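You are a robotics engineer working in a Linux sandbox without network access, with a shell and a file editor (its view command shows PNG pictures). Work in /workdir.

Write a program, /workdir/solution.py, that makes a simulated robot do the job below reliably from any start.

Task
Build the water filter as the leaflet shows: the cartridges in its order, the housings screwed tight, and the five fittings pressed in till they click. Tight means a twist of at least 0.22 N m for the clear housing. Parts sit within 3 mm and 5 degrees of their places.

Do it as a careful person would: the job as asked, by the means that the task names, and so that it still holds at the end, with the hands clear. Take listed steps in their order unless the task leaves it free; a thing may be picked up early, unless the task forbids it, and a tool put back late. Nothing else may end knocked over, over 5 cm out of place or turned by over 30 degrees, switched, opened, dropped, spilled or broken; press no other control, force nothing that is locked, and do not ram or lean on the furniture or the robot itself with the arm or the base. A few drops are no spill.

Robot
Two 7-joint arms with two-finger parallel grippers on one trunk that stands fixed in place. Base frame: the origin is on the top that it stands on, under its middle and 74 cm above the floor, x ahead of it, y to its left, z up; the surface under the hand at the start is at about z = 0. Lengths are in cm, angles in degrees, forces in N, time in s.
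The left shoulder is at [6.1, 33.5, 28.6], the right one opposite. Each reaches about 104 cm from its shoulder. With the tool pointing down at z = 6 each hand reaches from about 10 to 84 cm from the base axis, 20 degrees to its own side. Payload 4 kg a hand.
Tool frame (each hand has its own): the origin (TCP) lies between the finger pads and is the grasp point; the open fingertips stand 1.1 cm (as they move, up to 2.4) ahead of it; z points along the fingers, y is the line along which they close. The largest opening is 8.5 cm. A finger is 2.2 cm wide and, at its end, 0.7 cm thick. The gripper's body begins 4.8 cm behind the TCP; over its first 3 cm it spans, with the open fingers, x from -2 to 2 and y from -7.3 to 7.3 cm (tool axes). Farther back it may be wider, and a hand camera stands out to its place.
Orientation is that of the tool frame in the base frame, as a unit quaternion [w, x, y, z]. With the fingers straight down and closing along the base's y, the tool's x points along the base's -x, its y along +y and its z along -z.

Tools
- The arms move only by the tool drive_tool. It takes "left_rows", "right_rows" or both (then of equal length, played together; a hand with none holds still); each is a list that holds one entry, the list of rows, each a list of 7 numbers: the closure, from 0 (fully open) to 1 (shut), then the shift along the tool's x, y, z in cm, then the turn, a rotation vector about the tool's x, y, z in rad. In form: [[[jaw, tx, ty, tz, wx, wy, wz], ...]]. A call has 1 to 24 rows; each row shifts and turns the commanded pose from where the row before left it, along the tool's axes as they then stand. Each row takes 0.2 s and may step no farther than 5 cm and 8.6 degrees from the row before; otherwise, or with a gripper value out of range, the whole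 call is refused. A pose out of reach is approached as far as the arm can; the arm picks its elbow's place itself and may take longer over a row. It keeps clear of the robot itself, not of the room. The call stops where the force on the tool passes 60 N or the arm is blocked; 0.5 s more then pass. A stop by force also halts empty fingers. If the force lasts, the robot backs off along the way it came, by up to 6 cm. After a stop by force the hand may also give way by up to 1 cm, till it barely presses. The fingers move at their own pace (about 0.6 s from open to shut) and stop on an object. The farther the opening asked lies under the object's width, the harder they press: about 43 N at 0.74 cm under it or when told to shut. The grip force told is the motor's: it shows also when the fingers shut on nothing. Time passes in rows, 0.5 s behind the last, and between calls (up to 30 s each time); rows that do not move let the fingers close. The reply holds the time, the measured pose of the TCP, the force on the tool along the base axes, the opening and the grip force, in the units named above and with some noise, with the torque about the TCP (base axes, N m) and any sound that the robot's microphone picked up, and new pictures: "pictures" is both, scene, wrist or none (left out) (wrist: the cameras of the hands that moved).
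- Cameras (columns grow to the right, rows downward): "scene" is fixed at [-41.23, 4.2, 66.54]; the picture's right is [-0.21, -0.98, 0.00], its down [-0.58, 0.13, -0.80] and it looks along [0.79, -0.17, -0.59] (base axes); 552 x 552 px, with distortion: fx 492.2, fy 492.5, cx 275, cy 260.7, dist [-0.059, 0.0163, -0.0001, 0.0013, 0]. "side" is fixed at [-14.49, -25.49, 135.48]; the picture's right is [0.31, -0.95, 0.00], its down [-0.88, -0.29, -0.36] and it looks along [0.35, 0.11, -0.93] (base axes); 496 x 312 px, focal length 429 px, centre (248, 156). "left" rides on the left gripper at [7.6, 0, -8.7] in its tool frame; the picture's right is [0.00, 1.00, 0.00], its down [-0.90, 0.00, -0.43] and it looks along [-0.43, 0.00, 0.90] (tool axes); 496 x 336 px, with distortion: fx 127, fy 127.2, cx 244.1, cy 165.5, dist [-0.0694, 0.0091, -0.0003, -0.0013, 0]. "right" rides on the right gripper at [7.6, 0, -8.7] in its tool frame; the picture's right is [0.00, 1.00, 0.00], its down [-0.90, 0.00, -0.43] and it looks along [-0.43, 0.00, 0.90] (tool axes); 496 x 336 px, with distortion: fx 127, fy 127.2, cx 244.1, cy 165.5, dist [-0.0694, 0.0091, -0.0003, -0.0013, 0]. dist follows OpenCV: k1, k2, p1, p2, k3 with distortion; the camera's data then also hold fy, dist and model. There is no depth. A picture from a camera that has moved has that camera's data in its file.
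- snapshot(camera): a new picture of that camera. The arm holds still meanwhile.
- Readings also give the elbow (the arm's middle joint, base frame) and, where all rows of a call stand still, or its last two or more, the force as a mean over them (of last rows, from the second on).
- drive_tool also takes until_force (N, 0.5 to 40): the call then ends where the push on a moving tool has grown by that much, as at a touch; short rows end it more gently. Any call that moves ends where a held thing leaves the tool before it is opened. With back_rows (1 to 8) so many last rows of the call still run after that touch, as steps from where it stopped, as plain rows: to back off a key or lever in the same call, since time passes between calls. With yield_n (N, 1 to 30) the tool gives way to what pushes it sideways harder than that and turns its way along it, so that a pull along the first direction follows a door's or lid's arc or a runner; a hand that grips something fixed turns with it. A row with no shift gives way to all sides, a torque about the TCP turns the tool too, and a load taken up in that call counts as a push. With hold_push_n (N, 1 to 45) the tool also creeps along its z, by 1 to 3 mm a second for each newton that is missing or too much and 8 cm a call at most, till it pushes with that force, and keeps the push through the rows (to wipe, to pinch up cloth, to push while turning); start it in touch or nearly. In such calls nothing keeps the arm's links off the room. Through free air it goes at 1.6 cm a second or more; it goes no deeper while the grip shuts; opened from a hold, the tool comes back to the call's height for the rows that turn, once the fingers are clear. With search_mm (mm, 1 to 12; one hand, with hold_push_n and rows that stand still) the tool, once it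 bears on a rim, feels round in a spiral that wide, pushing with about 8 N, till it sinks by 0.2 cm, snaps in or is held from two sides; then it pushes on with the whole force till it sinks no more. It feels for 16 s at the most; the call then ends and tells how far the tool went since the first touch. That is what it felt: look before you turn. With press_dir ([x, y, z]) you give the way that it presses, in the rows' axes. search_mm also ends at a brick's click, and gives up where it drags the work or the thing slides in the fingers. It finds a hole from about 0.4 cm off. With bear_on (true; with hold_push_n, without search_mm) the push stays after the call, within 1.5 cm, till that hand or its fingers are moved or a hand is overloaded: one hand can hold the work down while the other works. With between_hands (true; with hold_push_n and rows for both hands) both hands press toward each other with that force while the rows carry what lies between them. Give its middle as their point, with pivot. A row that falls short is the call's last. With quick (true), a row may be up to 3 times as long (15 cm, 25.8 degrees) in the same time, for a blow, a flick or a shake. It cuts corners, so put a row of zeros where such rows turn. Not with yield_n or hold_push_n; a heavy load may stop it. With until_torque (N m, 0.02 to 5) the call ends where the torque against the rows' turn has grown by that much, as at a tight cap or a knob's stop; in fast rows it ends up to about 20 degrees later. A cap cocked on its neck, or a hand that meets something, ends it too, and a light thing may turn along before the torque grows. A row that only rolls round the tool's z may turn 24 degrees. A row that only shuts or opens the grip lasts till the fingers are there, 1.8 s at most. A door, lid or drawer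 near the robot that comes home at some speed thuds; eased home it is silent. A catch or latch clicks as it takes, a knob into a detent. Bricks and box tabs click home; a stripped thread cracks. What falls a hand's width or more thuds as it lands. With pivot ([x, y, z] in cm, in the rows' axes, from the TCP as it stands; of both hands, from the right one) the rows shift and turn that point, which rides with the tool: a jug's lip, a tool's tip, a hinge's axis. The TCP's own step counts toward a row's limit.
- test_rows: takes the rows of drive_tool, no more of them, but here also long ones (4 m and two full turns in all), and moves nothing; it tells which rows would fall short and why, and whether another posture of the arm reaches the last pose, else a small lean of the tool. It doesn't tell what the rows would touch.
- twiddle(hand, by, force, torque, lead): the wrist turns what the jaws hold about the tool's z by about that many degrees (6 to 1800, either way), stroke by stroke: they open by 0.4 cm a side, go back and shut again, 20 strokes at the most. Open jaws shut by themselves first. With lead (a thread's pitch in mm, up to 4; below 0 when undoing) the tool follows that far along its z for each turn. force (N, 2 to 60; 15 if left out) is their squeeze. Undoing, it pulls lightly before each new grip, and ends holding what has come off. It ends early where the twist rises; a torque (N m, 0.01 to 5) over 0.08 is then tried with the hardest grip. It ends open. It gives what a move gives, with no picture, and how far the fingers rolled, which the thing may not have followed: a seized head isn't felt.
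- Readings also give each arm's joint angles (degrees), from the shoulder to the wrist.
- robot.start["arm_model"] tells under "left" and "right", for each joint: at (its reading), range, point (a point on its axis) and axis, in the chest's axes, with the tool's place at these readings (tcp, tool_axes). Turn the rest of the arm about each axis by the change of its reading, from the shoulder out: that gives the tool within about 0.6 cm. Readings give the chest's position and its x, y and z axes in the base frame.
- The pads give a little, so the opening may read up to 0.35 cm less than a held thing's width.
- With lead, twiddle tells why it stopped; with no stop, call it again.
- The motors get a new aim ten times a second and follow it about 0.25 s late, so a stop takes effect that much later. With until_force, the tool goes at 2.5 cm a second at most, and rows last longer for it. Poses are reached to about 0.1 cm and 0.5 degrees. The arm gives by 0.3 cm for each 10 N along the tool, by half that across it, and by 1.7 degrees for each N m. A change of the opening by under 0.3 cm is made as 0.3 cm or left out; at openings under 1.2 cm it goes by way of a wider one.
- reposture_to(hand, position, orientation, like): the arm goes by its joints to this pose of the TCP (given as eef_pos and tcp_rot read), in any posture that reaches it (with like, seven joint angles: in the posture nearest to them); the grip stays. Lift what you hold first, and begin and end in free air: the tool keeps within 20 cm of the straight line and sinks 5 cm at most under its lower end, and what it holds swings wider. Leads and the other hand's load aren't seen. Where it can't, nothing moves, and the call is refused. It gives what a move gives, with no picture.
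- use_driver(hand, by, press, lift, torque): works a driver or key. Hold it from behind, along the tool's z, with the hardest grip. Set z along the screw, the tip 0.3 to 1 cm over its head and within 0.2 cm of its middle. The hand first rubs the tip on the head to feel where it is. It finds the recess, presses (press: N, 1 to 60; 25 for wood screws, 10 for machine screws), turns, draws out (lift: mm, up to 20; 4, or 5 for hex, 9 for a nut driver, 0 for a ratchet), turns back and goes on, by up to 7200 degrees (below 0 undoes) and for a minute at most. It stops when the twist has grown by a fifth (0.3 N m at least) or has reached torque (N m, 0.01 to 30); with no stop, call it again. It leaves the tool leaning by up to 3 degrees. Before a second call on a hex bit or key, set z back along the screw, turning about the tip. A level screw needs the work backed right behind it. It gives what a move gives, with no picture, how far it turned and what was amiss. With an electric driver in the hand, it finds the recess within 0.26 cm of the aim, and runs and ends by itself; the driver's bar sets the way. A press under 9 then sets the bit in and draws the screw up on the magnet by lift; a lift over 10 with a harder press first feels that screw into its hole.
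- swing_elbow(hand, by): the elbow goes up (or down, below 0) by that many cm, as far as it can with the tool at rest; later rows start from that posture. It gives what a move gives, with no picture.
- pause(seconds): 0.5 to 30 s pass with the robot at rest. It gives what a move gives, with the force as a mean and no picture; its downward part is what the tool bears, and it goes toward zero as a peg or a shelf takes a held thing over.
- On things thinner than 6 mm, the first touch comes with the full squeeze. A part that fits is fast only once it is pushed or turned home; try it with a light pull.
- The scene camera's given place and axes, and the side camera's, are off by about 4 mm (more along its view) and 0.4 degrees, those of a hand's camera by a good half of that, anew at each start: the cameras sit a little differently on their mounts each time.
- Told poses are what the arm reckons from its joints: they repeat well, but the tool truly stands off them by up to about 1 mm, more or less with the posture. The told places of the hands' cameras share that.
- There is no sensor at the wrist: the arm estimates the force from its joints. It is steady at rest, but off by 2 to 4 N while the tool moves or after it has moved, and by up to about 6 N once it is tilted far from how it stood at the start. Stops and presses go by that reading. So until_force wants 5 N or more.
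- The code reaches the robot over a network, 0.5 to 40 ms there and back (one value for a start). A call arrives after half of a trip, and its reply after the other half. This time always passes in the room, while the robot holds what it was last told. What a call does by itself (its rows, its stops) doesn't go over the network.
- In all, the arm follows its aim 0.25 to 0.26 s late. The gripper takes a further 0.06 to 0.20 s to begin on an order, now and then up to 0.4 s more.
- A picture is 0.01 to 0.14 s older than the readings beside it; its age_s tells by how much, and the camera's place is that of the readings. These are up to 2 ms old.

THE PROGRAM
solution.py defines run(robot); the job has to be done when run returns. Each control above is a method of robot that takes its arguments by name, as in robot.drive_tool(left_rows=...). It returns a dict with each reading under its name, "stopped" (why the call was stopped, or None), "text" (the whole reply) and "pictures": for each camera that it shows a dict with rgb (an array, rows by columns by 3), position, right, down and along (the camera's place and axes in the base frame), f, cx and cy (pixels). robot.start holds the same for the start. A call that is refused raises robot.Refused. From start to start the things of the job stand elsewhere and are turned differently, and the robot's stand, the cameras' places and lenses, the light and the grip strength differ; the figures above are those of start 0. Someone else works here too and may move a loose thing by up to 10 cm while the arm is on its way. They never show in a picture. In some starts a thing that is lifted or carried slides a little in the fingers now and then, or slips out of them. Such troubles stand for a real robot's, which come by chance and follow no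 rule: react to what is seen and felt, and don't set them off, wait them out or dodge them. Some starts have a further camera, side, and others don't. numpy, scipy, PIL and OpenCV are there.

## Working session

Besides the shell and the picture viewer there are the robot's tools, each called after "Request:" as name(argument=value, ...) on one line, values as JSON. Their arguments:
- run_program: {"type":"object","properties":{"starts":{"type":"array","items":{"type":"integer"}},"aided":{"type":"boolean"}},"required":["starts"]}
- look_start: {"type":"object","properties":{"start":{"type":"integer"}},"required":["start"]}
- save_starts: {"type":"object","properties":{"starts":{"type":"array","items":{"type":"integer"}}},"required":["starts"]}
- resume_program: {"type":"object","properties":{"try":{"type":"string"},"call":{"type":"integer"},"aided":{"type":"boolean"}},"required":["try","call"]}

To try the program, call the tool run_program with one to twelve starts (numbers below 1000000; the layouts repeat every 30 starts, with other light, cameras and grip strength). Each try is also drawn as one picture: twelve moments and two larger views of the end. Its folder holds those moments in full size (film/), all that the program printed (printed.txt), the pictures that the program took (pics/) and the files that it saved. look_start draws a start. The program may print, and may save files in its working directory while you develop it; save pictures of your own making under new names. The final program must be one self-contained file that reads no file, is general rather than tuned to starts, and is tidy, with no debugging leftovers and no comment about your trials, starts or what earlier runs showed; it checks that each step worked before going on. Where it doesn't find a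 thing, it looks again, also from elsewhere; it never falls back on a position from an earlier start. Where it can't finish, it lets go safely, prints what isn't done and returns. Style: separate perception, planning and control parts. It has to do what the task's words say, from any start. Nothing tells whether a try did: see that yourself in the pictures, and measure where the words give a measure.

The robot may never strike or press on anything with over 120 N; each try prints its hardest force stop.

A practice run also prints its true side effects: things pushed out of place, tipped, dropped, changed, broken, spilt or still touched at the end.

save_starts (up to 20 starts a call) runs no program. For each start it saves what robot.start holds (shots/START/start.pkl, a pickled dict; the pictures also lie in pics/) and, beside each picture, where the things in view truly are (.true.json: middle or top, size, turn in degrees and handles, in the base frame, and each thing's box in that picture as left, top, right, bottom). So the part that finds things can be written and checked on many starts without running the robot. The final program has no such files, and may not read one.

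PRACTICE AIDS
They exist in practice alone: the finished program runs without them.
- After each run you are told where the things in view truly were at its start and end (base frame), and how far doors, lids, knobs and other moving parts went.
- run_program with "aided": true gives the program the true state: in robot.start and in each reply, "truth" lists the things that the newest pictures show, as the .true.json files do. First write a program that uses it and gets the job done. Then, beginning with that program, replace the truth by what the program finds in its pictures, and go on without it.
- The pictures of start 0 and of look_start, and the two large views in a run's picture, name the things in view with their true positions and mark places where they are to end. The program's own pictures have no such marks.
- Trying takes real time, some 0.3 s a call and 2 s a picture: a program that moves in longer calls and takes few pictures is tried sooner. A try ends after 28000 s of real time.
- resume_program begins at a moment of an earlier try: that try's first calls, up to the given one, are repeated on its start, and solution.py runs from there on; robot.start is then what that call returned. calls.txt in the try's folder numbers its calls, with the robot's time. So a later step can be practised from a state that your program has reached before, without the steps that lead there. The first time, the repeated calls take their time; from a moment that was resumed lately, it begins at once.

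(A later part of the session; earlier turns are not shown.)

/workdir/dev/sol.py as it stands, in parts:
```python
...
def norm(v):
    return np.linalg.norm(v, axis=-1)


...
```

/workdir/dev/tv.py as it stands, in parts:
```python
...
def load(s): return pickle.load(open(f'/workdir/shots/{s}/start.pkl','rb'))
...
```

Request:
run_program(starts=[24,25,26,27,28,29,43,44,45,46,47,49])

```text
start 24: the program ran to its end; ended at 1845 s after 1128 calls; force stops 0; side effects: none; picture: runs/029_start24/film.png
truly, at the start (base frame, cm): red seal middle [35.1, 27.8, 1.9], turned -88.0 degrees; core tube middle [15.8, 23.5, 5.6], turned -94.0 degrees; white cartridge middle [46.4, 26.4, 3.6], turned 117.0 degrees; grey collar middle [11.5, -19.6, 0.6], turned 153.0 degrees; red seal middle [35.3, 18.8, 1.9], turned -88.0 degrees; core tube middle [20.9, 23.1, 5.6], turned -94.0 degrees; black cartridge middle [28.3, 43.2, 3.6], turned -132.0 degrees; grey collar middle [23.4, -42.6, 0.6], turned 40.0 degrees; red seal middle [35.6, 9.8, 1.9], turned -88.0 degrees; core tube middle [26.1, 22.7, 5.6], turned -94.0 degrees; orange cartridge middle [2.7, 16.8, 3.6], turned -127.0 degrees; grey collar middle [11.9, -3.0, 0.6], turned 84.0 degrees; clear housing middle [19.9, -33.2, 5.5], turned -107.0 degrees; clear housing middle [10.4, -45.8, 2.9], turned -153.0 degrees; clear housing middle [46.2, -43.2, 2.9], turned -26.0 degrees; pressure gauge middle [1.9, -23.6, 1.8], turned 176.0 degrees
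truly, at the end (base frame, cm): red seal middle [23.3, -11.7, 3.0], turned -156.0 degrees; core tube middle [23.5, -2.9, 7.2], turned -126.0 degrees; white cartridge middle [23.6, 5.8, 6.4], turned 15.0 degrees; grey collar middle [23.6, 5.8, 10.6], turned -178.0 degrees; red seal middle [23.6, 5.8, 3.0], turned -106.0 degrees; core tube middle [23.3, -11.7, 7.2], turned -30.0 degrees; black cartridge middle [23.5, -2.9, 6.4], turned 101.0 degrees; grey collar middle [23.5, -2.9, 10.6], turned 106.0 degrees; red seal middle [23.4, -3.0, 3.0], turned -107.0 degrees; core tube middle [23.6, 5.8, 7.2], turned -162.0 degrees; orange cartridge middle [23.3, -11.7, 6.4], turned -87.0 degrees; grey collar middle [23.3, -11.7, 10.6], turned 100.0 degrees; clear housing middle [23.6, 5.9, 8.8], turned -44.0 degrees; clear housing middle [23.2, -11.7, 8.8], turned 89.0 degrees; clear housing middle [23.4, -2.9, 8.8], turned -58.0 degrees; pressure gauge middle [25.7, 12.8, 4.8], turned -90.0 degrees
[1128] The filter is built.

start 25: the program ran to its end; ended at 1531 s after 949 calls; force stops 0; side effects: none; picture: runs/029_start25/film.png
truly, at the start (base frame, cm): red seal middle [44.9, 36.6, 1.9], turned -96.0 degrees; core tube middle [24.6, 38.8, 5.6], turned -99.0 degrees; white cartridge middle [25.6, 48.3, 3.6], turned -90.0 degrees; grey collar middle [32.6, -35.6, 0.6], turned -179.0 degrees; red seal middle [44.0, 27.6, 1.9], turned -96.0 degrees; core tube middle [29.8, 38.0, 5.6], turned -99.0 degrees; black cartridge middle [15.4, 33.7, 3.6], turned 26.0 degrees; grey collar middle [16.3, -9.5, 0.6], turned -3.0 degrees; red seal middle [43.0, 18.7, 1.9], turned -96.0 degrees; core tube middle [34.9, 37.2, 5.6], turned -99.0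 degrees; orange cartridge middle [38.2, 50.4, 3.6], turned 158.0 degrees; clear housing middle [19.9, -27.9, 2.9], turned -88.0 degrees; clear housing middle [35.3, -13.0, 5.5], turned -94.0 degrees; clear housing middle [49.8, -22.5, 2.9], turned 167.0 degrees; pressure gauge middle [39.1, 8.8, 1.8], turned 14.0 degrees; blue hose connector middle [47.7, 9.9, 1.1], turned -4.0 degrees
truly, at the end (base frame, cm): red seal middle [27.2, 12.4, 3.0], turned -80.0 degrees; core tube middle [27.2, 3.5, 7.2], turned 154.0 degrees; white cartridge middle [27.3, 21.1, 6.4], turned -107.0 degrees; grey collar middle [27.3, 12.4, 10.6], turned -150.0 degrees; red seal middle [27.2, 3.6, 3.0], turned -127.0 degrees; core tube middle [27.3, 12.4, 7.2], turned -167.0 degrees; black cartridge middle [27.2, 12.4, 6.4], turned 31.0 degrees; grey collar middle [27.4, 21.1, 10.6], turned -58.0 degrees; red seal middle [27.4, 21.1, 3.0], turned -92.0 degrees; core tube middle [27.4, 21.1, 7.2], turned -126.0 degrees; orange cartridge middle [27.3, 3.5, 6.4], turned 54.0 degrees; grey collar middle [27.2, 3.5, 10.6], turned -17.0 degrees; clear housing middle [27.2, 3.5, 8.8], turned -122.0 degrees; clear housing middle [27.4, 21.1, 8.8], turned 75.0 degrees; clear housing middle [27.3, 12.3, 8.8], turned -127.0 degrees; pressure gauge middle [29.4, 28.1, 4.8], turned -89.0 degrees
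[949] The filter is built.

start 26: the program ran to its end; ended at 2074 s after 1204 calls; force stops 0; side effects: none; picture: runs/029_start26/film.png
truly, at the start (base frame, cm): red seal middle [43.3, 36.7, 1.9], turned -94.0 degrees; core tube middle [23.1, 38.9, 5.6], turned -68.0 degrees; white cartridge middle [17.8, 59.5, 3.6], turned -126.0 degrees; grey collar middle [17.5, -35.1, 0.6], turned -115.0 degrees; red seal middle [42.6, 27.7, 1.9], turned -94.0 degrees; core tube middle [27.9, 40.8, 5.6], turned -68.0 degrees; black cartridge middle [43.6, 46.2, 3.6], turned -154.0 degrees; grey collar middle [40.6, -22.3, 0.6], turned -20.0 degrees; red seal middle [41.9, 18.8, 1.9], turned -94.0 degrees; core tube middle [32.8, 42.8, 5.6], turned -68.0 degrees; orange cartridge middle [2.9, 24.1, 3.6], turned -145.0 degrees; grey collar middle [23.1, -14.3, 0.6], turned 16.0 degrees; clear housing middle [12.8, 9.1, 2.9], turned 13.0 degrees; clear housing middle [31.3, -12.7, 2.9], turned 92.0 degrees; clear housing middle [11.5, -18.0, 2.9], turned 9.0 degrees; pressure gauge middle [49.5, -2.6, 1.8], turned 148.0 degrees
truly, at the end (base frame, cm): red seal middle [27.9, 11.9, 3.1], turned -69.0 degrees; white cartridge middle [28.7, 20.6, 6.4], turned 112.0 degrees; grey collar middle [27.0, 3.2, 10.6], turned -174.0 degrees; red seal middle [27.1, 3.2, 3.1], turned -71.0 degrees; core tube middle [28.0, 11.9, 7.2], turned -58.0 degrees; black cartridge middle [28.0, 11.9, 6.4], turned -112.0 degrees; grey collar middle [27.9, 12.0, 10.6], turned -83.0 degrees; red seal middle [28.7, 20.7, 3.1], turned -104.0 degrees; core tube middle [28.7, 20.7, 7.2], turned -128.0 degrees; orange cartridge middle [27.0, 3.3, 6.4], turned -157.0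 degrees; grey collar middle [28.7, 20.7, 10.6], turned 5.0 degrees; clear housing middle [27.1, 3.2, 8.8], turned -144.0 degrees; clear housing middle [27.9, 12.0, 8.8], turned -135.0 degrees; clear housing middle [28.7, 20.7, 8.8], turned 136.0 degrees; pressure gauge middle [31.2, 27.5, 4.8], turned -94.0 degrees; blue hose connector middle [25.9, 28.0, 5.4], turned -156.0 degrees
[1204] The filter is built.

start 27: the program ran to its end; ended at 2202 s after 1311 calls; force stops 0; side effects: none; picture: runs/029_start27/film.png
truly, at the start (base frame, cm): red seal middle [13.5, 25.8, 1.9], turned -38.0 degrees; core tube middle [-11.8, 6.5, 5.6], turned -48.0 degrees; white cartridge middle [-5.7, 27.0, 3.6], turned -44.0 degrees; grey collar middle [33.5, -22.2, 0.6], turned 41.0 degrees; red seal middle [20.5, 20.2, 1.9], turned -38.0 degrees; core tube middle [-7.9, 10.0, 5.6], turned -48.0 degrees; black cartridge middle [-10.3, 20.7, 3.6], turned 72.0 degrees; grey collar middle [31.2, -36.1, 0.6], turned 153.0 degrees; red seal middle [27.6, 14.6, 1.9], turned -38.0 degrees; core tube middle [-4.0, 13.5, 5.6], turned -48.0 degrees; orange cartridge middle [1.9, 23.9, 3.6], turned -78.0 degrees; grey collar middle [19.2, -29.9, 0.6], turned 101.0 degrees; clear housing middle [41.1, -26.0, 2.9], turned -151.0 degrees; clear housing middle [64.0, -25.3, 2.9], turned -121.0 degrees; clear housing middle [39.8, -47.6, 2.9], turned -141.0 degrees; pressure gauge middle [13.8, 37.6, 1.8], turned 147.0 degrees
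truly, at the end (base frame, cm): red seal middle [24.9, -6.0, 3.1], turned 20.0 degrees; core tube middle [12.5, 6.6, 7.2], turned -57.0 degrees; white cartridge middle [12.5, 6.5, 6.4], turned 17.0 degrees; grey collar middle [12.5, 6.6, 10.6], turned -85.0 degrees; red seal middle [12.5, 6.6, 3.1], turned 62.0 degrees; core tube middle [24.9, -6.0, 7.2], turned -56.0 degrees; black cartridge middle [18.7, 0.2, 6.4], turned 159.0 degrees; grey collar middle [18.7, 0.1, 10.6], turned -168.0 degrees; red seal middle [18.6, 0.2, 3.1], turned -72.0 degrees; core tube middle [18.7, 0.2, 7.2], turned -40.0 degrees; orange cartridge middle [24.9, -6.1, 6.4], turned 171.0 degrees; grey collar middle [10.9, -17.1, 1.5], turned 149.0 degrees; clear housing middle [18.7, 0.3, 8.8], turned 8.0 degrees; clear housing middle [64.0, -25.3, 2.9], turned -121.0 degrees; clear housing middle [12.5, 6.6, 8.8], turned 32.0 degrees; pressure gauge middle [9.0, 12.9, 4.8], turned -47.0 degrees

start 28: the program ran to its end; ended at 1865 s after 1077 calls; force stops 0; side effects: none; picture: runs/029_start28/film.png
truly, at the start (base frame, cm): red seal middle [39.9, 24.5, 1.9], turned -76.0 degrees; core tube middle [21.6, 28.4, 5.6], turned -78.0 degrees; white cartridge middle [41.2, 34.9, 3.6], turned -176.0 degrees; grey collar middle [6.5, -8.6, 0.6], turned 82.0 degrees; red seal middle [42.0, 15.8, 1.9], turned -76.0 degrees; core tube middle [26.7, 29.5, 5.6], turned -78.0 degrees; black cartridge middle [12.2, 2.2, 3.6], turned 104.0 degrees; grey collar middle [56.8, -29.8, 0.6], turned 162.0 degrees; red seal middle [44.1, 7.0, 1.9], turned -76.0 degrees; core tube middle [31.7, 30.6, 5.6], turned -78.0 degrees; orange cartridge middle [13.0, 21.2, 3.6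], turned -161.0 degrees; grey collar middle [11.8, -21.6, 0.6], turned 139.0 degrees; clear housing middle [34.8, -24.7, 2.9], turned -40.0 degrees; clear housing middle [36.0, -32.7, 2.9], turned 162.0 degrees; clear housing middle [39.3, -45.2, 2.9], turned -15.0 degrees; pressure gauge middle [48.5, -12.9, 1.8], turned 5.0 degrees
truly, at the end (base frame, cm): red seal middle [27.6, -6.8, 3.1], turned -163.0 degrees; core tube middle [28.3, 2.0, 7.2], turned -29.0 degrees; white cartridge middle [29.3, 10.8, 6.4], turned 161.0 degrees; grey collar middle [27.6, -6.7, 10.6], turned 35.0 degrees; red seal middle [29.2, 10.8, 3.0], turned -119.0 degrees; core tube middle [29.2, 10.8, 7.2], turned -88.0 degrees; black cartridge middle [28.3, 2.0, 6.4], turned 117.0 degrees; grey collar middle [29.2, 10.8, 10.6], turned -149.0 degrees; red seal middle [28.4, 2.0, 3.1], turned -103.0 degrees; core tube middle [27.6, -6.7, 7.2], turned -171.0 degrees; orange cartridge middle [27.5, -6.7, 6.4], turned 176.0 degrees; grey collar middle [28.4, 2.0, 10.6], turned -148.0 degrees; clear housing middle [28.4, 2.0, 8.8], turned 37.0 degrees; clear housing middle [27.6, -6.8, 8.8], turned 136.0 degrees; clear housing middle [29.2, 10.7, 8.8], turned -85.0 degrees; pressure gauge middle [31.7, 17.5, 4.8], turned -93.0 degrees
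[1077] The filter is built.

start 29: the program ran to its end; ended at 1618 s after 967 calls; force stops 0; side effects: none; picture: runs/029_start29/film.png
truly, at the start (base frame, cm): red seal middle [37.9, 32.2, 1.9], turned -85.0 degrees; core tube middle [15.2, 28.6, 5.6], turned -93.0 degrees; white cartridge middle [23.5, 38.6, 3.6], turned -124.0 degrees; grey collar middle [56.0, -25.2, 0.6], turned -37.0 degrees; red seal middle [38.7, 23.3, 1.9], turned -85.0 degrees; core tube middle [20.4, 28.3, 5.6], turned -93.0 degrees; black cartridge middle [5.9, 15.9, 3.6], turned 152.0 degrees; grey collar middle [8.8, 6.1, 0.6], turned 153.0 degrees; red seal middle [39.5, 14.3, 1.9], turned -85.0 degrees; core tube middle [25.6, 28.0, 5.6], turned -93.0 degrees; orange cartridge middle [48.1, 36.5, 3.6], turned 131.0 degrees; grey collar middle [46.0, -36.6, 0.6], turned -45.0 degrees; clear housing middle [32.6, -46.2, 2.9], turned 157.0 degrees; clear housing middle [4.8, -16.9, 2.9], turned 66.0 degrees; clear housing middle [21.5, -33.1, 2.9], turned 60.0 degrees; pressure gauge middle [13.7, -17.2, 1.8], turned 148.0 degrees
truly, at the end (base frame, cm): red seal middle [28.3, 2.0, 3.0], turned -105.0 degrees; core tube middle [28.0, -6.7, 7.2], turned -29.0 degrees; white cartridge middle [28.7, 10.9, 6.4], turned -120.0 degrees; grey collar middle [28.3, 2.1, 10.6], turned -46.0 degrees; red seal middle [27.9, -6.8, 3.0], turned -141.0 degrees; core tube middle [28.3, 2.1, 7.2], turned -124.0 degrees; black cartridge middle [28.3, 2.2, 6.4], turned -168.0 degrees; grey collar middle [27.9, -6.7, 10.6], turned 131.0 degrees; red seal middle [28.8, 10.9, 3.0], turned -20.0 degrees; core tube middle [28.7, 10.9, 7.2], turned -79.0 degrees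; orange cartridge middle [28.0, -6.7, 6.4], turned 111.0 degrees; grey collar middle [28.7, 10.9, 10.6], turned 18.0 degrees; clear housing middle [28.0, -6.7, 8.8], turned -22.0 degrees; clear housing middle [28.4, 2.1, 8.8], turned 117.0 degrees; clear housing middle [28.8, 10.9, 8.8], turned -4.0 degrees; pressure gauge middle [31.0, 17.8, 4.8], turned -93.0 degrees
[967] The filter is built.

start 43: the program ran to its end; ended at 1587 s after 951 calls; force stops 1, the hardest at 116 N; side effects: none; picture: runs/029_start43/film.png
truly, at the start (base frame, cm): red seal middle [28.0, 10.5, 1.9], turned -43.0 degrees; core tube middle [13.3, -0.1, 5.6], turned -44.0 degrees; white cartridge middle [2.3, -14.5, 3.6], turned 23.0 degrees; grey collar middle [46.3, -49.9, 0.6], turned -114.0 degrees; red seal middle [34.6, 4.3, 1.9], turned -43.0 degrees; core tube middle [16.9, 3.6, 5.6], turned -44.0 degrees; black cartridge middle [9.9, 7.0, 3.6], turned 177.0 degrees; grey collar middle [36.9, -33.9, 0.6], turned 167.0 degrees; red seal middle [41.2, -1.8, 1.9], turned -43.0 degrees; core tube middle [20.4, 7.4, 5.6], turned -44.0 degrees; orange cartridge middle [-4.7, 7.2, 3.6], turned -13.0 degrees; grey collar middle [25.8, -26.2, 0.6], turned -39.0 degrees; clear housing middle [38.9, -44.6, 2.9], turned 24.0 degrees; clear housing middle [69.4, -40.7, 2.9], turned -104.0 degrees; clear housing middle [54.6, -57.2, 2.9], turned 178.0 degrees; pressure gauge middle [55.6, -29.4, 1.8], turned -92.0 degrees
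truly, at the end (base frame, cm): red seal middle [39.0, -20.0, 3.0], turned -109.0 degrees; core tube middle [32.7, -13.7, 7.2], turned 9.0 degrees; white cartridge middle [26.5, -7.6, 6.4], turned -10.0 degrees; grey collar middle [39.0, -20.0, 10.6], turned -87.0 degrees; red seal middle [26.4, -7.6, 3.0], turned -108.0 degrees; core tube middle [39.0, -19.9, 7.2], turned -4.0 degrees; black cartridge middle [32.6, -13.7, 6.4], turned -145.0 degrees; grey collar middle [32.7, -13.8, 10.6], turned 146.0 degrees; red seal middle [32.8, -13.7, 3.0], turned -42.0 degrees; core tube middle [26.5, -7.6, 7.2], turned -38.0 degrees; orange cartridge middle [39.0, -20.0, 6.4], turned -129.0 degrees; grey collar middle [26.5, -7.6, 10.6], turned -14.0 degrees; clear housing middle [32.7, -13.7, 8.8], turned 120.0 degrees; clear housing middle [39.0, -19.9, 8.8], turned -118.0 degrees; clear housing middle [26.5, -7.5, 8.8], turned 100.0 degrees; pressure gauge middle [22.9, -1.2, 4.8], turned -45.0 degrees
[951] The filter is built.

start 44: the program ran to its end; ended at 2258 s after 1408 calls; force stops 0; side effects: none; picture: runs/029_start44/film.png
truly, at the start (base frame, cm): red seal middle [43.3, 38.2, 1.9], turned -85.0 degrees; core tube middle [22.1, 39.2, 5.6], turned -93.0 degrees; white cartridge middle [39.8, 53.5, 3.6], turned 2.0 degrees; grey collar middle [7.9, 10.6, 0.6], turned -51.0 degrees; red seal middle [44.1, 29.3, 1.9], turned -85.0 degrees; core tube middle [27.3, 39.0, 5.6], turned -93.0 degrees; black cartridge middle [10.1, 19.0, 3.6], turned -152.0 degrees; grey collar middle [15.3, -30.4, 0.6], turned -13.0 degrees; red seal middle [44.8, 20.3, 1.9], turned -85.0 degrees; core tube middle [32.5, 38.7, 5.6], turned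 -93.0 degrees; orange cartridge middle [51.5, 55.0, 3.6], turned -28.0 degrees; grey collar middle [39.9, -31.1, 0.6], turned 126.0 degrees; clear housing middle [9.1, -8.4, 2.9], turned 93.0 degrees; clear housing middle [33.8, -20.9, 2.9], turned -92.0 degrees; clear housing middle [15.2, -21.0, 2.9], turned 153.0 degrees; pressure gauge middle [34.8, -11.4, 1.8], turned -162.0 degrees
truly, at the end (base frame, cm): red seal middle [26.4, 22.0, 3.0], turned -33.0 degrees; core tube middle [27.2, 4.4, 7.2], turned 6.0 degrees; white cartridge middle [26.3, 22.0, 6.4], turned -98.0 degrees; grey collar middle [26.9, 13.3, 10.6], turned -78.0 degrees; red seal middle [26.8, 13.2, 3.0], turned -115.0 degrees; core tube middle [26.8, 13.3, 7.2], turned -164.0 degrees; black cartridge middle [26.9, 13.3, 6.4], turned 169.0 degrees; grey collar middle [27.3, 4.5, 10.6], turned 102.0 degrees; red seal middle [27.2, 4.5, 3.0], turned -128.0 degrees; core tube middle [26.4, 22.0, 7.2], turned -100.0 degrees; orange cartridge middle [27.3, 4.4, 6.4], turned -126.0 degrees; grey collar middle [26.4, 22.0, 10.6], turned 169.0 degrees; clear housing middle [26.8, 13.2, 8.8], turned 159.0 degrees; clear housing middle [26.4, 22.0, 8.8], turned -126.0 degrees; clear housing middle [27.2, 4.4, 8.8], turned 67.0 degrees; pressure gauge middle [28.0, 29.1, 4.8], turned -87.0 degrees
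[1408] The filter is built.

start 45: the program ran to its end; ended at 1740 s after 1023 calls; force stops 1, the hardest at 71 N; side effects: none; picture: runs/029_start45/film.png
truly, at the start (base frame, cm): red seal middle [37.0, 37.9, 1.9], turned -89.0 degrees; core tube middle [17.6, 38.6, 5.6], turned -95.0 degrees; white cartridge middle [46.3, 41.1, 3.6], turned 133.0 degrees; grey collar middle [10.3, 4.3, 0.6], turned -152.0 degrees; red seal middle [37.2, 28.9, 1.9], turned -89.0 degrees; core tube middle [22.7, 38.1, 5.6], turned -95.0 degrees; black cartridge middle [30.3, 48.2, 3.6], turned 69.0 degrees; grey collar middle [25.0, -26.1, 0.6], turned -33.0 degrees; red seal middle [37.5, 19.9, 1.9], turned -89.0 degrees; core tube middle [27.9, 37.6, 5.6], turned -95.0 degrees; orange cartridge middle [41.8, 55.3, 3.6], turned 4.0 degrees; grey collar middle [9.2, 10.6, 0.6], turned 91.0 degrees; clear housing middle [6.4, -16.0, 2.9], turned -130.0 degrees; clear housing middle [19.5, -22.6, 2.9], turned -81.0 degrees; clear housing middle [35.3, -28.1, 2.9], turned -160.0 degrees; pressure gauge middle [42.4, 8.2, 1.8], turned 59.0 degrees
truly, at the end (base frame, cm): red seal middle [23.3, 11.8, 3.0], turned -46.0 degrees; core tube middle [23.2, 3.0, 7.2], turned -9.0 degrees; white cartridge middle [23.4, 20.6, 6.4], turned 42.0 degrees; grey collar middle [23.2, 3.1, 10.6], turned 154.0 degrees; red seal middle [23.3, 3.1, 3.1], turned -142.0 degrees; core tube middle [23.3, 11.8, 7.2], turned -150.0 degrees; black cartridge middle [23.2, 11.8, 6.4], turned -24.0 degrees; grey collar middle [23.3, 11.8, 10.6], turned -54.0 degrees; red seal middle [23.3, 20.6, 3.0], turned -90.0 degrees; core tube middle [23.3, 20.6, 7.2], turned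 -74.0 degrees; orange cartridge middle [23.1, 3.1, 6.4], turned 58.0 degrees; grey collar middle [23.3, 20.6, 10.6], turned 12.0 degrees; clear housing middle [23.3, 11.8, 8.8], turned 16.0 degrees; clear housing middle [23.2, 3.0, 8.8], turned -7.0 degrees; clear housing middle [23.3, 20.6, 8.8], turned -53.0 degrees; pressure gauge middle [25.3, 27.6, 4.8], turned -90.0 degrees
[1023] The filter is built.

start 46: the program ran to its end; ended at 1754 s after 1135 calls; force stops 0; side effects: none; picture: runs/029_start46/film.png
truly, at the start (base frame, cm): red seal middle [45.8, 49.9, 1.9], turned -95.0 degrees; core tube middle [24.9, 52.6, 5.6], turned -109.0 degrees; white cartridge middle [45.9, 57.7, 3.6], turned 72.0 degrees; grey collar middle [35.0, -22.6, 0.6], turned -162.0 degrees; red seal middle [45.1, 41.0, 1.9], turned -95.0 degrees; core tube middle [29.8, 50.9, 5.6], turned -109.0 degrees; black cartridge middle [15.0, 45.3, 3.6], turned 134.0 degrees; grey collar middle [37.3, 23.3, 0.6], turned 69.0 degrees; red seal middle [44.4, 32.0, 1.9], turned -95.0 degrees; core tube middle [34.8, 49.2, 5.6], turned -109.0 degrees; orange cartridge middle [28.1, 60.0, 3.6], turned 67.0 degrees; grey collar middle [34.2, -7.1, 0.6], turned 123.0 degrees; clear housing middle [21.7, -27.4, 2.9], turned 74.0 degrees; clear housing middle [3.7, 17.3, 2.9], turned 75.0 degrees; clear housing middle [24.0, -8.1, 2.9], turned 73.0 degrees; pressure gauge middle [44.9, -10.8, 1.8], turned 89.0 degrees
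truly, at the end (base frame, cm): red seal middle [27.8, 13.1, 3.0], turned -106.0 degrees; core tube middle [27.8, 13.1, 7.2], turned -140.0 degrees; white cartridge middle [28.6, 30.5, 6.4], turned 103.0 degrees; grey collar middle [28.6, 30.6, 10.6], turned 110.0 degrees; red seal middle [28.1, 21.8, 3.0], turned -62.0 degrees; core tube middle [28.2, 21.9, 7.2], turned -150.0 degrees; black cartridge middle [28.2, 21.9, 6.4], turned 101.0 degrees; grey collar middle [28.2, 21.9, 10.6], turned 25.0 degrees; red seal middle [28.6, 30.6, 3.0], turned 116.0 degrees; core tube middle [28.5, 30.6, 7.2], turned -121.0 degrees; orange cartridge middle [27.8, 13.0, 6.4], turned 71.0 degrees; grey collar middle [27.8, 13.0, 10.6], turned 118.0 degrees; clear housing middle [28.5, 30.7, 8.8], turned -100.0 degrees; clear housing middle [27.8, 13.1, 8.8], turned -138.0 degrees; clear housing middle [28.2, 21.9, 8.8], turned 99.0 degrees; pressure gauge middle [30.7, 37.6, 4.8], turned -94.0 degrees
[1135] The filter is built.

start 47: the program ran to its end; ended at 1619 s after 998 calls; force stops 0; side effects: none; picture: runs/029_start47/film.png
truly, at the start (base frame, cm): red seal middle [43.0, 6.5, 1.9], turned -90.0 degrees; core tube middle [14.0, 6.7, 5.6], turned -67.0 degrees; white cartridge middle [43.4, 19.1, 3.6], turned 80.0 degrees; grey collar middle [49.4, -32.3, 0.6], turned -67.0 degrees; red seal middle [43.0, -2.5, 1.9], turned -90.0 degrees; core tube middle [18.8, 8.7, 5.6], turned -67.0 degrees; black cartridge middle [41.8, 32.0, 3.6], turned -115.0 degrees; grey collar middle [33.2, -47.2, 0.6], turned 74.0 degrees; red seal middle [43.0, -11.5, 1.9], turned -90.0 degrees; core tube middle [23.6, 10.7, 5.6], turned -67.0 degrees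; orange cartridge middle [29.2, 19.0, 3.6], turned 144.0 degrees; grey collar middle [15.3, -44.1, 0.6], turned 155.0 degrees; clear housing middle [15.2, -63.2, 2.9], turned 45.0 degrees; clear housing middle [50.9, -55.8, 2.9], turned 176.0 degrees; clear housing middle [4.0, -45.1, 2.9], turned -178.0 degrees; pressure gauge middle [14.5, -31.7, 1.8], turned -141.0 degrees
truly, at the end (base frame, cm): red seal middle [28.2, -9.0, 3.0], turned -88.0 degrees; core tube middle [28.3, -9.0, 7.2], turned -62.0 degrees; white cartridge middle [28.3, -9.0, 6.4], turned 2.0 degrees; grey collar middle [28.3, -17.8, 10.6], turned -122.0 degrees; red seal middle [28.3, -17.7, 3.0], turned -80.0 degrees; core tube middle [28.3, -17.8, 7.2], turned -121.0 degrees; black cartridge middle [28.2, -17.9, 6.4], turned 168.0 degrees; grey collar middle [28.3, -9.0, 10.6], turned 140.0 degrees; red seal middle [28.3, -26.6, 3.0], turned -87.0 degrees; core tube middle [28.3, -26.5, 7.2], turned -123.0 degrees; orange cartridge middle [28.3, -26.5, 6.4], turned -173.0 degrees; grey collar middle [28.3, -26.6, 10.6], turned -56.0 degrees; clear housing middle [28.3, -9.0, 8.8], turned 6.0 degrees; clear housing middle [28.3, -17.8, 8.8], turned 177.0 degrees; clear housing middle [28.3, -26.6, 8.8], turned 80.0 degrees; pressure gauge middle [30.2, -2.0, 4.8], turned -88.0 degrees

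start 49: the program ran to its end; ended at 1804 s after 1065 calls; force stops 0; side effects: none; picture: runs/029_start49/film.png
truly, at the start (base frame, cm): red seal middle [40.9, 32.2, 1.9], turned -88.0 degrees; core tube middle [17.1, 28.1, 5.6], turned -99.0 degrees; white cartridge middle [13.7, 13.7, 3.6], turned -68.0 degrees; grey collar middle [34.5, -28.2, 0.6], turned -109.0 degrees; red seal middle [41.3, 23.2, 1.9], turned -88.0 degrees; core tube middle [22.2, 27.3, 5.6], turned -99.0 degrees; black cartridge middle [18.1, 43.7, 3.6], turned -13.0 degrees; grey collar middle [26.3, -24.8, 0.6], turned -130.0 degrees; red seal middle [41.6, 14.2, 1.9], turned -88.0 degrees; core tube middle [27.4, 26.5, 5.6], turned -99.0 degrees; orange cartridge middle [15.2, 7.3, 3.6], turned 164.0 degrees; grey collar middle [50.4, -26.2, 0.6], turned -37.0 degrees; clear housing middle [5.4, -14.5, 2.9], turned 146.0 degrees; clear housing middle [23.3, -42.7, 2.9], turned -106.0 degrees; clear housing middle [43.1, -42.4, 2.9], turned 94.0 degrees; pressure gauge middle [49.2, -11.9, 1.8], turned -70.0 degrees
truly, at the end (base frame, cm): red seal middle [28.0, -6.8, 3.0], turned 163.0 degrees; core tube middle [28.1, -6.8, 7.2], turned -58.0 degrees; white cartridge middle [28.3, 10.9, 6.4], turned -87.0 degrees; grey collar middle [28.2, 10.9, 10.6], turned -56.0 degrees; red seal middle [28.1, 2.0, 3.0], turned -115.0 degrees; core tube middle [28.2, 2.1, 7.2], turned -127.0 degrees; black cartridge middle [28.2, 2.1, 6.4], turned -19.0 degrees; grey collar middle [28.0, -6.8, 10.6], turned -124.0 degrees; red seal middle [28.2, 10.8, 3.0], turned -27.0 degrees; core tube middle [28.3, 10.9, 7.2], turned -75.0 degrees; orange cartridge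 middle [28.1, -6.8, 6.4], turned -155.0 degrees; grey collar middle [28.2, 2.1, 10.6], turned 3.0 degrees; clear housing middle [28.1, -6.8, 8.8], turned -44.0 degrees; clear housing middle [28.2, 2.0, 8.8], turned -167.0 degrees; clear housing middle [28.3, 10.8, 8.8], turned 14.0 degrees; pressure gauge middle [30.2, 17.8, 4.8], turned -82.0 degrees
[1065] The filter is built.
```

```bash
cd /workdir/dev; for s in 24 25 26 27 28 29 43 44 45 46 47 49; do echo "== $s"; awk '/^ *#[0-9]/{n=$1} /PRINT/{print n, substr($0,7,140)}' ../runs/029_start$s/log.txt | uniq -f1 -c; grep -h "face \|refused" ../runs/029_start$s/log.txt | tr -s ' ' | tr '\n' ';'; echo; done
```

```text
== 24
      1 #505 the collar of socket 3: it doesn't find the way onto its seat
      2 #561 the housing of socket 1: the left hand finds no way
      1 #1128 The filter is built.
 face gauge off by 104.1; face gauge off by 2.8; face gauge off by 2.9; face gauge off by 1.1; face tap off by 2.4; face tap off by 1.7; face knob off by 7.5; face knob off by 2.4; face knob off by -0.7;
== 25
      1 #949 The filter is built.
 face gauge off by -3.2; face gauge off by -1.4; face tap off by 8.5; face tap off by -2.7; face tap off by -1.1; face knob off by 2.9; face knob off by -0.2;
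== 26
      1 #327 the orange cartridge of socket 3: the part is no longer where it was
      1 #512 the collar of socket 2: it doesn't find the way onto its seat
      1 #743 the housing of socket 3: the part is no longer where it was
      1 #991 the connector: it doesn't find the way onto its seat
      1 #1204 The filter is built.
 face gauge off by -3.7; face gauge off by -1.1; face tap off by -4.6; face tap off by 1.6; face knob off by -2.0; face knob off by 6.2; face knob off by -0.3;
== 27
      1 #227 the tube of socket 2: the part is no longer where it was
      1 #344 the orange cartridge of socket 3: the grip missed
      1 #354 the orange cartridge of socket 3: the part is no longer where it was
      1 #379 the orange cartridge of socket 3: it doesn't go down onto its seat
      1 #505 the collar of socket 1: it doesn't find the way onto its seat
      1 #553 the collar of socket 2: the part is no longer where it was
      2 #657 the collar of socket 2: it doesn't find the way onto its seat
      1 #747 the collar of socket 2: the part slipped out
      1 #795 the collar of socket 3: the part is no longer where it was
      2 #811 the collar of socket 3: the grip missed
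      5 #840 the collar of socket 3: the part is no longer where it was
      1 #892 GAVE UP the collar of socket 3
      1 #1311 Not done: the collar of socket 3, the housing of socket 3.
 face gauge off by 92.9; face gauge off by 1.8; face tap off by 1.5; face knob off by -1.8;
== 28
      1 #648 the plug: there is no place to put it down
      1 #844 the tap: it isn't on its seat
      1 #882 the tap: the part is no longer where it was
      1 #886 the tap: no grip is free
      2 #898 the tap: the part is no longer where it was
      1 #1077 The filter is built.
 face gauge off by 3.8; face gauge off by -0.6; face tap off by 0.2; face knob off by -0.5;
== 29
      1 #772 the connector: the right arm was stopped on its way: stopped in row 6 (right hand): the held thing left the tool; the commanded pose is now 
      1 #967 The filter is built.
 face gauge off by 3.3; face gauge off by 1.7; face tap off by -15.2; face tap off by -3.2; face tap off by -0.1; face knob off by 3.7; face knob off by -5.0; face knob off by 1.5;
== 43
      1 #893 the tap: the right arm was stopped on its way: stopped in row 9 (right hand): the force on the tool passed its limit at 116 N (the readings 
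      1 #951 The filter is built.
 face gauge off by 1.9; face gauge off by 1.1; face tap off by -2.8; face tap off by 0.0; face knob off by -1.3;
== 44
      3 #142 the seal of socket 1: it sits askew
      1 #764 the collar of socket 3: it doesn't find the way onto its seat
      1 #867 the housing of socket 1: the left arm was stopped on its way: stopped in row 5 (left hand): the held thing left the tool; the commanded pose
      1 #1301 the knob: no grip is free
      1 #1312 the knob: the part is no longer where it was
      1 #1322 the knob: the part slipped as it was lifted
      1 #1408 The filter is built.
 face gauge off by -1.0; face tap off by -3.2; face tap off by -1.4; face knob off by -15.4; face knob off by 0.9;
== 45
      1 #97 the seal of socket 2: the left arm was stopped on its way: stopped in row 1 (left hand): the force on the tool passed its limit at 71 N (the
      1 #728 the plug: there is no place to put it down
      1 #1023 The filter is built.
 face gauge off by -58.9; face gauge off by -1.6; face tap off by -0.4; face knob off by -4.3; face knob off by 1.2;
== 46
      1 #420 the collar of socket 1: the grip missed
      1 #431 the collar of socket 1: the part is no longer where it was
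      1 #1135 The filter is built.
 face gauge off by 2.9; face gauge off by -2.1; face gauge off by 1.6; face tap off by -5.4; face tap off by -0.7; face knob off by 0.6;
== 47
      1 #998 GAVE UP the knob
      1 #998 Not done: the knob.
 face gauge off by 3.0; face gauge off by 2.5; face gauge off by -1.6; face tap off by 2.2; face tap off by 1.7;
== 49
      1 #69 the seal of socket 1: it doesn't go down onto its seat
      1 #860 the connector: the part slipped out
      2 #933 the tap: the fingers met something
      1 #1065 The filter is built.
 face gauge off by 6.8; face gauge off by -0.5; face tap off by -0.2; face knob off by -9.0; face knob off by 5.7; face knob off by -1.3;
```

```bash
cd /workdir/dev; cat lg; ./lg 029_start43 884 896 | cut -c1-420
```

```text
#!/bin/bash
# lg run from to : compact log between call numbers; 4th arg q keeps joints
python3 - "$@" <<'P'
import sys,re
run,a,b=sys.argv[1],int(sys.argv[2]),int(sys.argv[3]); mode=sys.argv[4] if len(sys.argv)>4 else ''
n=0
for l in open(f'/workdir/runs/{run}/log.txt'):
    m=re.match(r'\s+#(\d+)',l)
    if m: n=int(m[1])
    if not a<=n<=b: continue
    if 's' in mode and m and 'STOP' not in l and 'heard' not in l: continue
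    if 'path cost' in l and 'p' not in mode: continue
    if 'manifold support' in l and 'm' not in mode: continue
    l=re.sub(r"stops so far: [^|]*?N( \| )?",'',l); l=re.sub(r" STOP .*",'',l)
    l=re.sub(r"stopped in row (\d+) \(\w+ hand\): ",r'!r\1 ',l).replace('the force on the tool changed by as much as was asked','touch').replace('; the commanded pose is now the measured one','')
    l=l.replace("{'until_force': ",'{uf').replace('drive ','').replace(', ',',')
    if 'q' not in mode: l=re.sub(r" q\[[^\]]*\]",'',l)
    if 'M' not in mode: l=re.sub(r" M-?[\d.]+",'',l)
    l=re.sub(r' +',' ',l).replace('[ ','[').strip()
    if 'view' in l and m: l=l.split(' eye')[0]
    print(l[:190])
P
#884 r n18 t1495 p[54.17,-25.71,10.93] F[-1.2,-0.2,3.9] w3.8
#885 r n12 t1498 p[53.04,-20.73,12.17] F[0.9,0.6,1.0] w3.8
#886 view 153 right
#887 r n6 t1500 p[48.77,-17.33,15.35] F[-2.0,0.7,2.8] w3.8
#888 view 154 right
inspect tap score 0.11 off [-0. -0. 0.] lean 0.3
#889 r n7 t1503 p[47.84,-32.38,14.63] F[-0.4,-0.2,3.2] w3.8
#890 view 155 right
inspect tap score 0.13 off [0. 0. 0.] lean 0.6
#891 r n8 t1506 p[53.28,-30.37,11.39] F[-0.5,-0.1,1.2] w3.8
#892 view 156 right
inspect tap score 0.13 off [0. 0. -0.] lean 0.6
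confirm 0.13 against 0.15 apart 4.00 at [1.94 -0.02 0.26] lean 30
face tap off by -2.8
#893 r n9 t1513 p[44.94,-23.59,18.41] F[-0.9,1.8,6.1] w2.92 heard: snap | !r9 the force on the tool passed its limit at 116 N (the readings are from after the stop); the commanded pose is no
PRINT the tap: the right arm was stopped on its way: !r9 the force on the tool passed its limit at 116 N (the readings are from after the stop)
#894 r n7 t1515 p[47.87,-14.74,15.23] F[-1.8,0.2,2.3] w2.92
#895 view 157 right
#896 r n6 t1517 p[58.12,-19.76,10.67] F[-1.1,0.6,1.1] w2.92
```

```bash
cd /workdir/dev; ./lg 029_start45 88 101 | cut -c1-420
```

```text
#88 r n1 t151 p[23.26,20.86,5.36] F[2.0,-0.6,17.1] w5.21
press push 16 off [0.02 -0.02 -0.03] w 5.21 clicks 0
#89 r n1 t152 p[23.14,20.6,5.42] F[1.2,1.8,-0.2] w5.05 !r1 the held thing left the tool
#90 r n1 t153 p[23.13,20.59,5.4] F[0.0,1.5,-1.4] w6.73
#91 r n1 t154 p[23.15,20.58,7.86] F[-1.8,0.6,-1.5] w6.73
#92 r n5 t156 p[23.24,20.79,14.34] F[-1.3,0.7,-1.2] w6.73
#93 r n2 t157 p[29.77,16.37,9.7] F[0.9,-0.6,0.3] w6.73
#94 view 27 right
inspect seal score 0.61 off [-0.04 -0.02 0. ] lean 0.0
#95 pause r n0 {'seconds': 0.5} t158 p[29.74,16.38,9.72] F[0.7,-0.3,-0.2] w6.73
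SEAT 1 the seal of socket 2 call 95 t 158 cpu 31
#96 l n4 t160 p[32.99,35.9,11.53] F[9.1,-4.7,39.3] w2.45
#97 l n1 t160 p[33.09,35.91,11.28] F[1.7,-0.5,0.6] w2.57 !r1 the force on the tool passed its limit at 71 N (the readings are from after the stop)
PRINT the seal of socket 2: the left arm was stopped on its way: !r1 the force on the tool passed its limit at 71 N (the readings are from after the stop)
#98 l n3 t162 p[34.79,45.52,15.21] F[-0.4,-1.2,-0.5] w2.17
#99 view 28 left
#100 r n9 t164 p[42.21,-16.69,23.97] F[-0.9,-0.8,-0.8] w6.73
#101 l n5 t166 p[28.24,31.46,16.88] F[1.3,2.1,1.4] w2.17
```

```bash
cd /workdir/dev; ./lg 029_start43 862 884 s| cut -c1-220;  ./lg 029_start43 893 915 s| cut -c1-220; grep -n "def tap_shape" -A12 src/b_models.py; grep -n "def facing" -A32 src/d_perception.py; cat t32.py; cat t41.py
```

```text
leaning 0.48 lean 95
locate tap score 0.46 newest 0.38 lean 95 at [71.25 -20.99 1.96] moved [0. 0.03 -0. ]
take tap right cost 7.7 pitch 60 width 2.2 open 4.4 via None
grasp width 2.48 of 2.20 error [0. 0.05 -0.01] force [1.3 -0.5 5.4] grip 55.5
remedy raise_elbow right
in hand 0.35 free 0.35 change [0. -0. 0.] pitch -0.0 width 2.48
in hand 0.34 free 0.34 change [-0. 0. -0.] pitch 0.0 width 2.48
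mouth support 0.58 off axis [-0.03 0.03] singles [0.03 0.03]0.83 [-0.08 -0.03]0.88 [0.05 -0.24]0.60
lined up [0.04 0.09 4.63] lean 0.3
#880 r n9 {uf7.0} t1485 p[45.17,-25.36,7.39] F[3.0,2.4,6.8] w2.48 !r8 touch; the commanded pose now lies on the row's line,as far along as the tool got
entered True [0.02 0.12 3.97] force [3. 2.4 6.8]
#881 r n3 {'hold_push_n': 10,'search_mm': 4,'press_dir': [0.8633133214667994,-0.0007035968390112779,0.5046678253360826]} t1488 p[45.22,-25.31,6.53] F[0.0,-0.6,6.0] w2.48 the right tool went 
entered False [0.11 0.19 3.11] force [0. -0.6 6. ]
down [0.1 0.23 3.11] force [0. -0.6 6. ] tips 4.35
#893 r n9 t1513 p[44.94,-23.59,18.41] F[-0.9,1.8,6.1] w2.92 heard: snap | !r9 the force on the tool passed its limit at 116 N (the readings are from after the stop); the commanded pose is no
PRINT the tap: the right arm was stopped on its way: !r9 the force on the tool passed its limit at 116 N (the readings are from after the stop)
inspect tap score 0.12 off [0. 0. -0.] lean 1.4
inspect tap score 0.12 off [0. 0. -0.] lean 0.7
remedy raise_elbow right
inspect tap score 0.13 off [0. -0. 0.] lean 0.5
confirm 0.13 against 0.17 apart 5.13 at [1.9 -0.25 0.79] lean 34
face tap off by 0.0
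inspect tap score 0.12 off [0. 0. -0.] lean 0.3
inspect tap score 0.15 off [0. 0. -0.] lean 2.0
inspect tap score 0.15 off [0. -0. -0.] lean 0.9
confirm 0.15 against 0.20 apart 2.32 at [0.17 -0.1 -0.1 ] lean 3
SEAT 19 the knob call 913 t 1540 cpu 131
locate knob score 0.53 newest 0.48 lean 0 at [64.08 -13.5 1.5 ] moved [-0.08 -0.05 -0. ]
136:def tap_shape():
137-    bend = [(2.2 - 2.2 * np.cos(a), 0, 11.5 + 1.5 * np.sin(a)) for a in np.linspace(0, np.pi, 5)]
138-    return Shape([drum(0, 1.2, 0.48, "chrome"), drum(1.2, 3.6, 1.1, "chrome")]
139-                 + pipe([(0, 0, 3.6)] + bend + [(4.4, 0, 10.4)], 0.35, "steel"))
140-
141-
142-SHAPES = {
143-    "tube": Shape([drum(0, 8.8, 0.68, "sky", bore=0.42, inside="black")]),
144-    "seal": Shape(pipe(2.75 * direction(np.arange(17) * np.pi / 8) + 0.25 * EZ, 0.25, "red")),
145-    "white": cartridge_shape("pale", "white"),
146-    "black": cartridge_shape("black", "soot"),
147-    "orange": cartridge_shape("orange", "orange"),
148-    "collar": Shape([drum(0, 1.2, 1.52, "dim", "grey", bore=0.74, inside="black")]),
443:def facing(kind, at, views):
444-    """The part's pose, turned about its axis to where the pictures show its mark."""
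445-    if kind not in FACE_MARKS or kind == "knob" and lean(at) > 20 * DEG:
446-        return at
447-    feature, z, radii, mark = FACE_MARKS[kind]
448-    angles = np.arange(120) * 3 * DEG
449-    points = apply(at, (np.linspace(*radii, 6)[:, None, None] * direction(angles) + z * EZ).reshape(-1, 3))
450-    wave = 0j
451-    for view in views:
452-        ring = sample(view.feature(feature), view.project(points)).reshape(6, -1).mean(0)
453-        ring = np.maximum(ring - np.percentile(ring, 85), 0) if FACES[kind] == 1 else ring
454-        frontal = max(unit(view.eye - points[0]) @ at[:3, 2], 0) ** 8
455-        wave += frontal * view.sees(points).all() * view.scale(points[0]) * (ring @ np.exp(1j * FACES[kind] * angles))
456-    return at @ spun(wrap(np.angle(wave) - FACES[kind] * mark) / FACES[kind]) if wave else at
457-
458-
459-def find_racks(plan, allowed, known):
460-    """The poses of the wooden racks, by name. A known one keeps its pose unless it shows clearly better nearby."""
461-    racks = dict(known)
462-    for name, size in RACKS.items():
463-        low, high = -size / 2, size / 2
464-        template = [patch("wood", size[2], box_points(low, high, 0.4), 1),
465-                    patch("wood", size[2], frame_points(low, high, 1.5, 0.4), -1)]
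466-        if name == "tube" and name not in known:
467-            template += [patch("blue", z, PEGS.a[:, :2], 0.3) for z in (2.0, 5.0)]
468-        if name == "seal" and name not in known:
469-            template.append(patch("red", size[2], box_points(low, high, 0.4), 4))
470-        scores, angles = plan.best(template, np.arange(0, 180, 2) * DEG)
471-        free, least = allowed.copy(), 0.42
472-        for taken in racks.keys() - {name}:
473-            free &= ~plan.within(racks[taken], -RACKS[taken] / 2 - 1, RACKS[taken] / 2 + 1)
474-        if name in known:
475-            apart = norm(plan.points - known[name][:3, 3])
from tv import *
import sys
ims=[]
for a in sys.argv[2:]:
    run,i,c=a.split(':'); v=runview(sys.argv[1]+'_start'+run,int(i)); c=[float(x) for x in c.split(',')]
    ims.append(label(around(v,c[:3],c[3] if len(c)>3 else 9,330),run+':'+i))
sheet('a',ims,min(4,len(ims)))
from tv import *
import devlog
def world(run,ck):
    c=pickle.load(open(sorted(glob.glob(f'/workdir/runs/{run}/ckpt/{ck}_*'))[0],'rb')); return devlog.unpack(vars(sol),c)
sol.LOG=print
for run,ids,kind,c,ck in (('15',(160,161),'plug',(40.3,17.1,0),'15'),('15',(161,162),'plug',(40.3,17.1,0),'15'),('19',(37,38),'seal',(37.7,11.2,1.6),'02'),('20',(165,166),'knob',(40.1,50.4,0),'19'),('17',(168,169),'tap',(44,-20,0),'18')):
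    run='028_start'+run; w,seats=world(run,ck); w.things=[t for t in w.things if t.built]; t=Thing(kind,pose(c)@rest_pose(kind,RESTS[kind][0])); t0=time.time()
    Scout(None,None,w).measure(t,[runview(run,i) for i in ids]); print(time.time()-t0)
for run,ids in (('15',(166,167,168)),('16',(154,155))):
    run='028_start'+run; w,seats=world(run,'15'); s=seats[15]; s.thing=w.loose('plug')[0]; sol.LOG=lambda *a:'bore' in a[0] and print(*a)
    for i in ids: Scout(None,None,w).on_seat(s,[runview(run,i)])
import re
for r in (12,17,18,20,21,22,23):
    run=f'028_start{r}'; T=open(f'/workdir/runs/{run}/log.txt').read(); w,seats=world(run,'19'); out=[]
    for i,k in re.findall(r' view (\d+) .*\n(?:.*manifold.*\n)? +inspect (plug|knob|connector)',T):
        bore=Shape([drum(PORT_TOP-0.05,PORT_TOP,0.35,PORT_LOOKS[k])]); out.append(k[0]+'%.2f'%likeness(bore,w.manifold@pose((*PORTS[k],0)),[runview(run,int(i))]))
    print(r,*out)
```

```bash
cd /workdir/dev; python3 t32.py 029 43:153:45,-25,9,12 43:154:45,-25,9,12 43:155:45,-25,9,12 43:156:45,-25,9,12 43:157:45,-25,9,12 43:158:45,-25,9,12 43:159:45,-25,9,12 43:161:45,-25,9,12; cat > t43.py <<'E'
from tv import *
import sys
P=pickle.load(open(f'/workdir/runs/{sys.argv[1]}/paths.pkl','rb'))
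c=np.array(eval(sys.argv[2]))
for k,(hand,poses,joints,q1,qo) in enumerate(P):
    if norm(poses[0,:3,3]-c)<0.3:
        print(k,hand)
        for p,q in zip(poses,joints): print(p[:3,3].round(1),'z',p[:3,2].round(2),'x',p[:3,0].round(2),np.degrees(q).round())
        print('real',np.degrees(q1).round(),'other',np.degrees(qo).round())
E
python3 t43.py 029_start43 "[53.28,-30.37,11.39]"; grep -A3 "^ *#893" ../runs/029_start43/log.txt | cut -c1-700
```

```text
  #893 drive r n9  t1513 p[44.94, -23.59, 18.41] F[-0.9, 1.8, 6.1] M0.09 w2.92 q[2, 22, -15, 105, 7, 55, 103] heard: snap | stops so far: 1, the hardest at 116 N | stopped in row 9 (right hand): the force on the tool passed its limit at 116 N (the readings are from after the stop); the commanded pose is now t STOP stopped in row 9 (right hand): the force on the tool passed its limit at 116 N (the readin
PRINT the tap: the right arm was stopped on its way: stopped in row 9 (right hand): the force on the tool passed its limit at 116 N (the readings are from after the stop); the commanded pose is now the measured one
  #894 drive r n7  t1515 p[47.87, -14.74, 15.23] F[-1.8, 0.2, 2.3] M0.29 w2.92 q[28, 26, -13, 110, 40, 43, 82] stops so far: 1, the hardest at 116 N 
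     path cost 5.1 rows 7 miss 0.10 qerr 0.5 swivel -7 cpu 122Traceback (most recent call last):
  File "/workdir/dev/t43.py", line 5, in <module>
    for k,(hand,poses,joints,q1,qo) in enumerate(P):
          ^^^^^^^^^^^^^^^^^^^^^^^^^
TypeError: cannot unpack non-iterable int object
```

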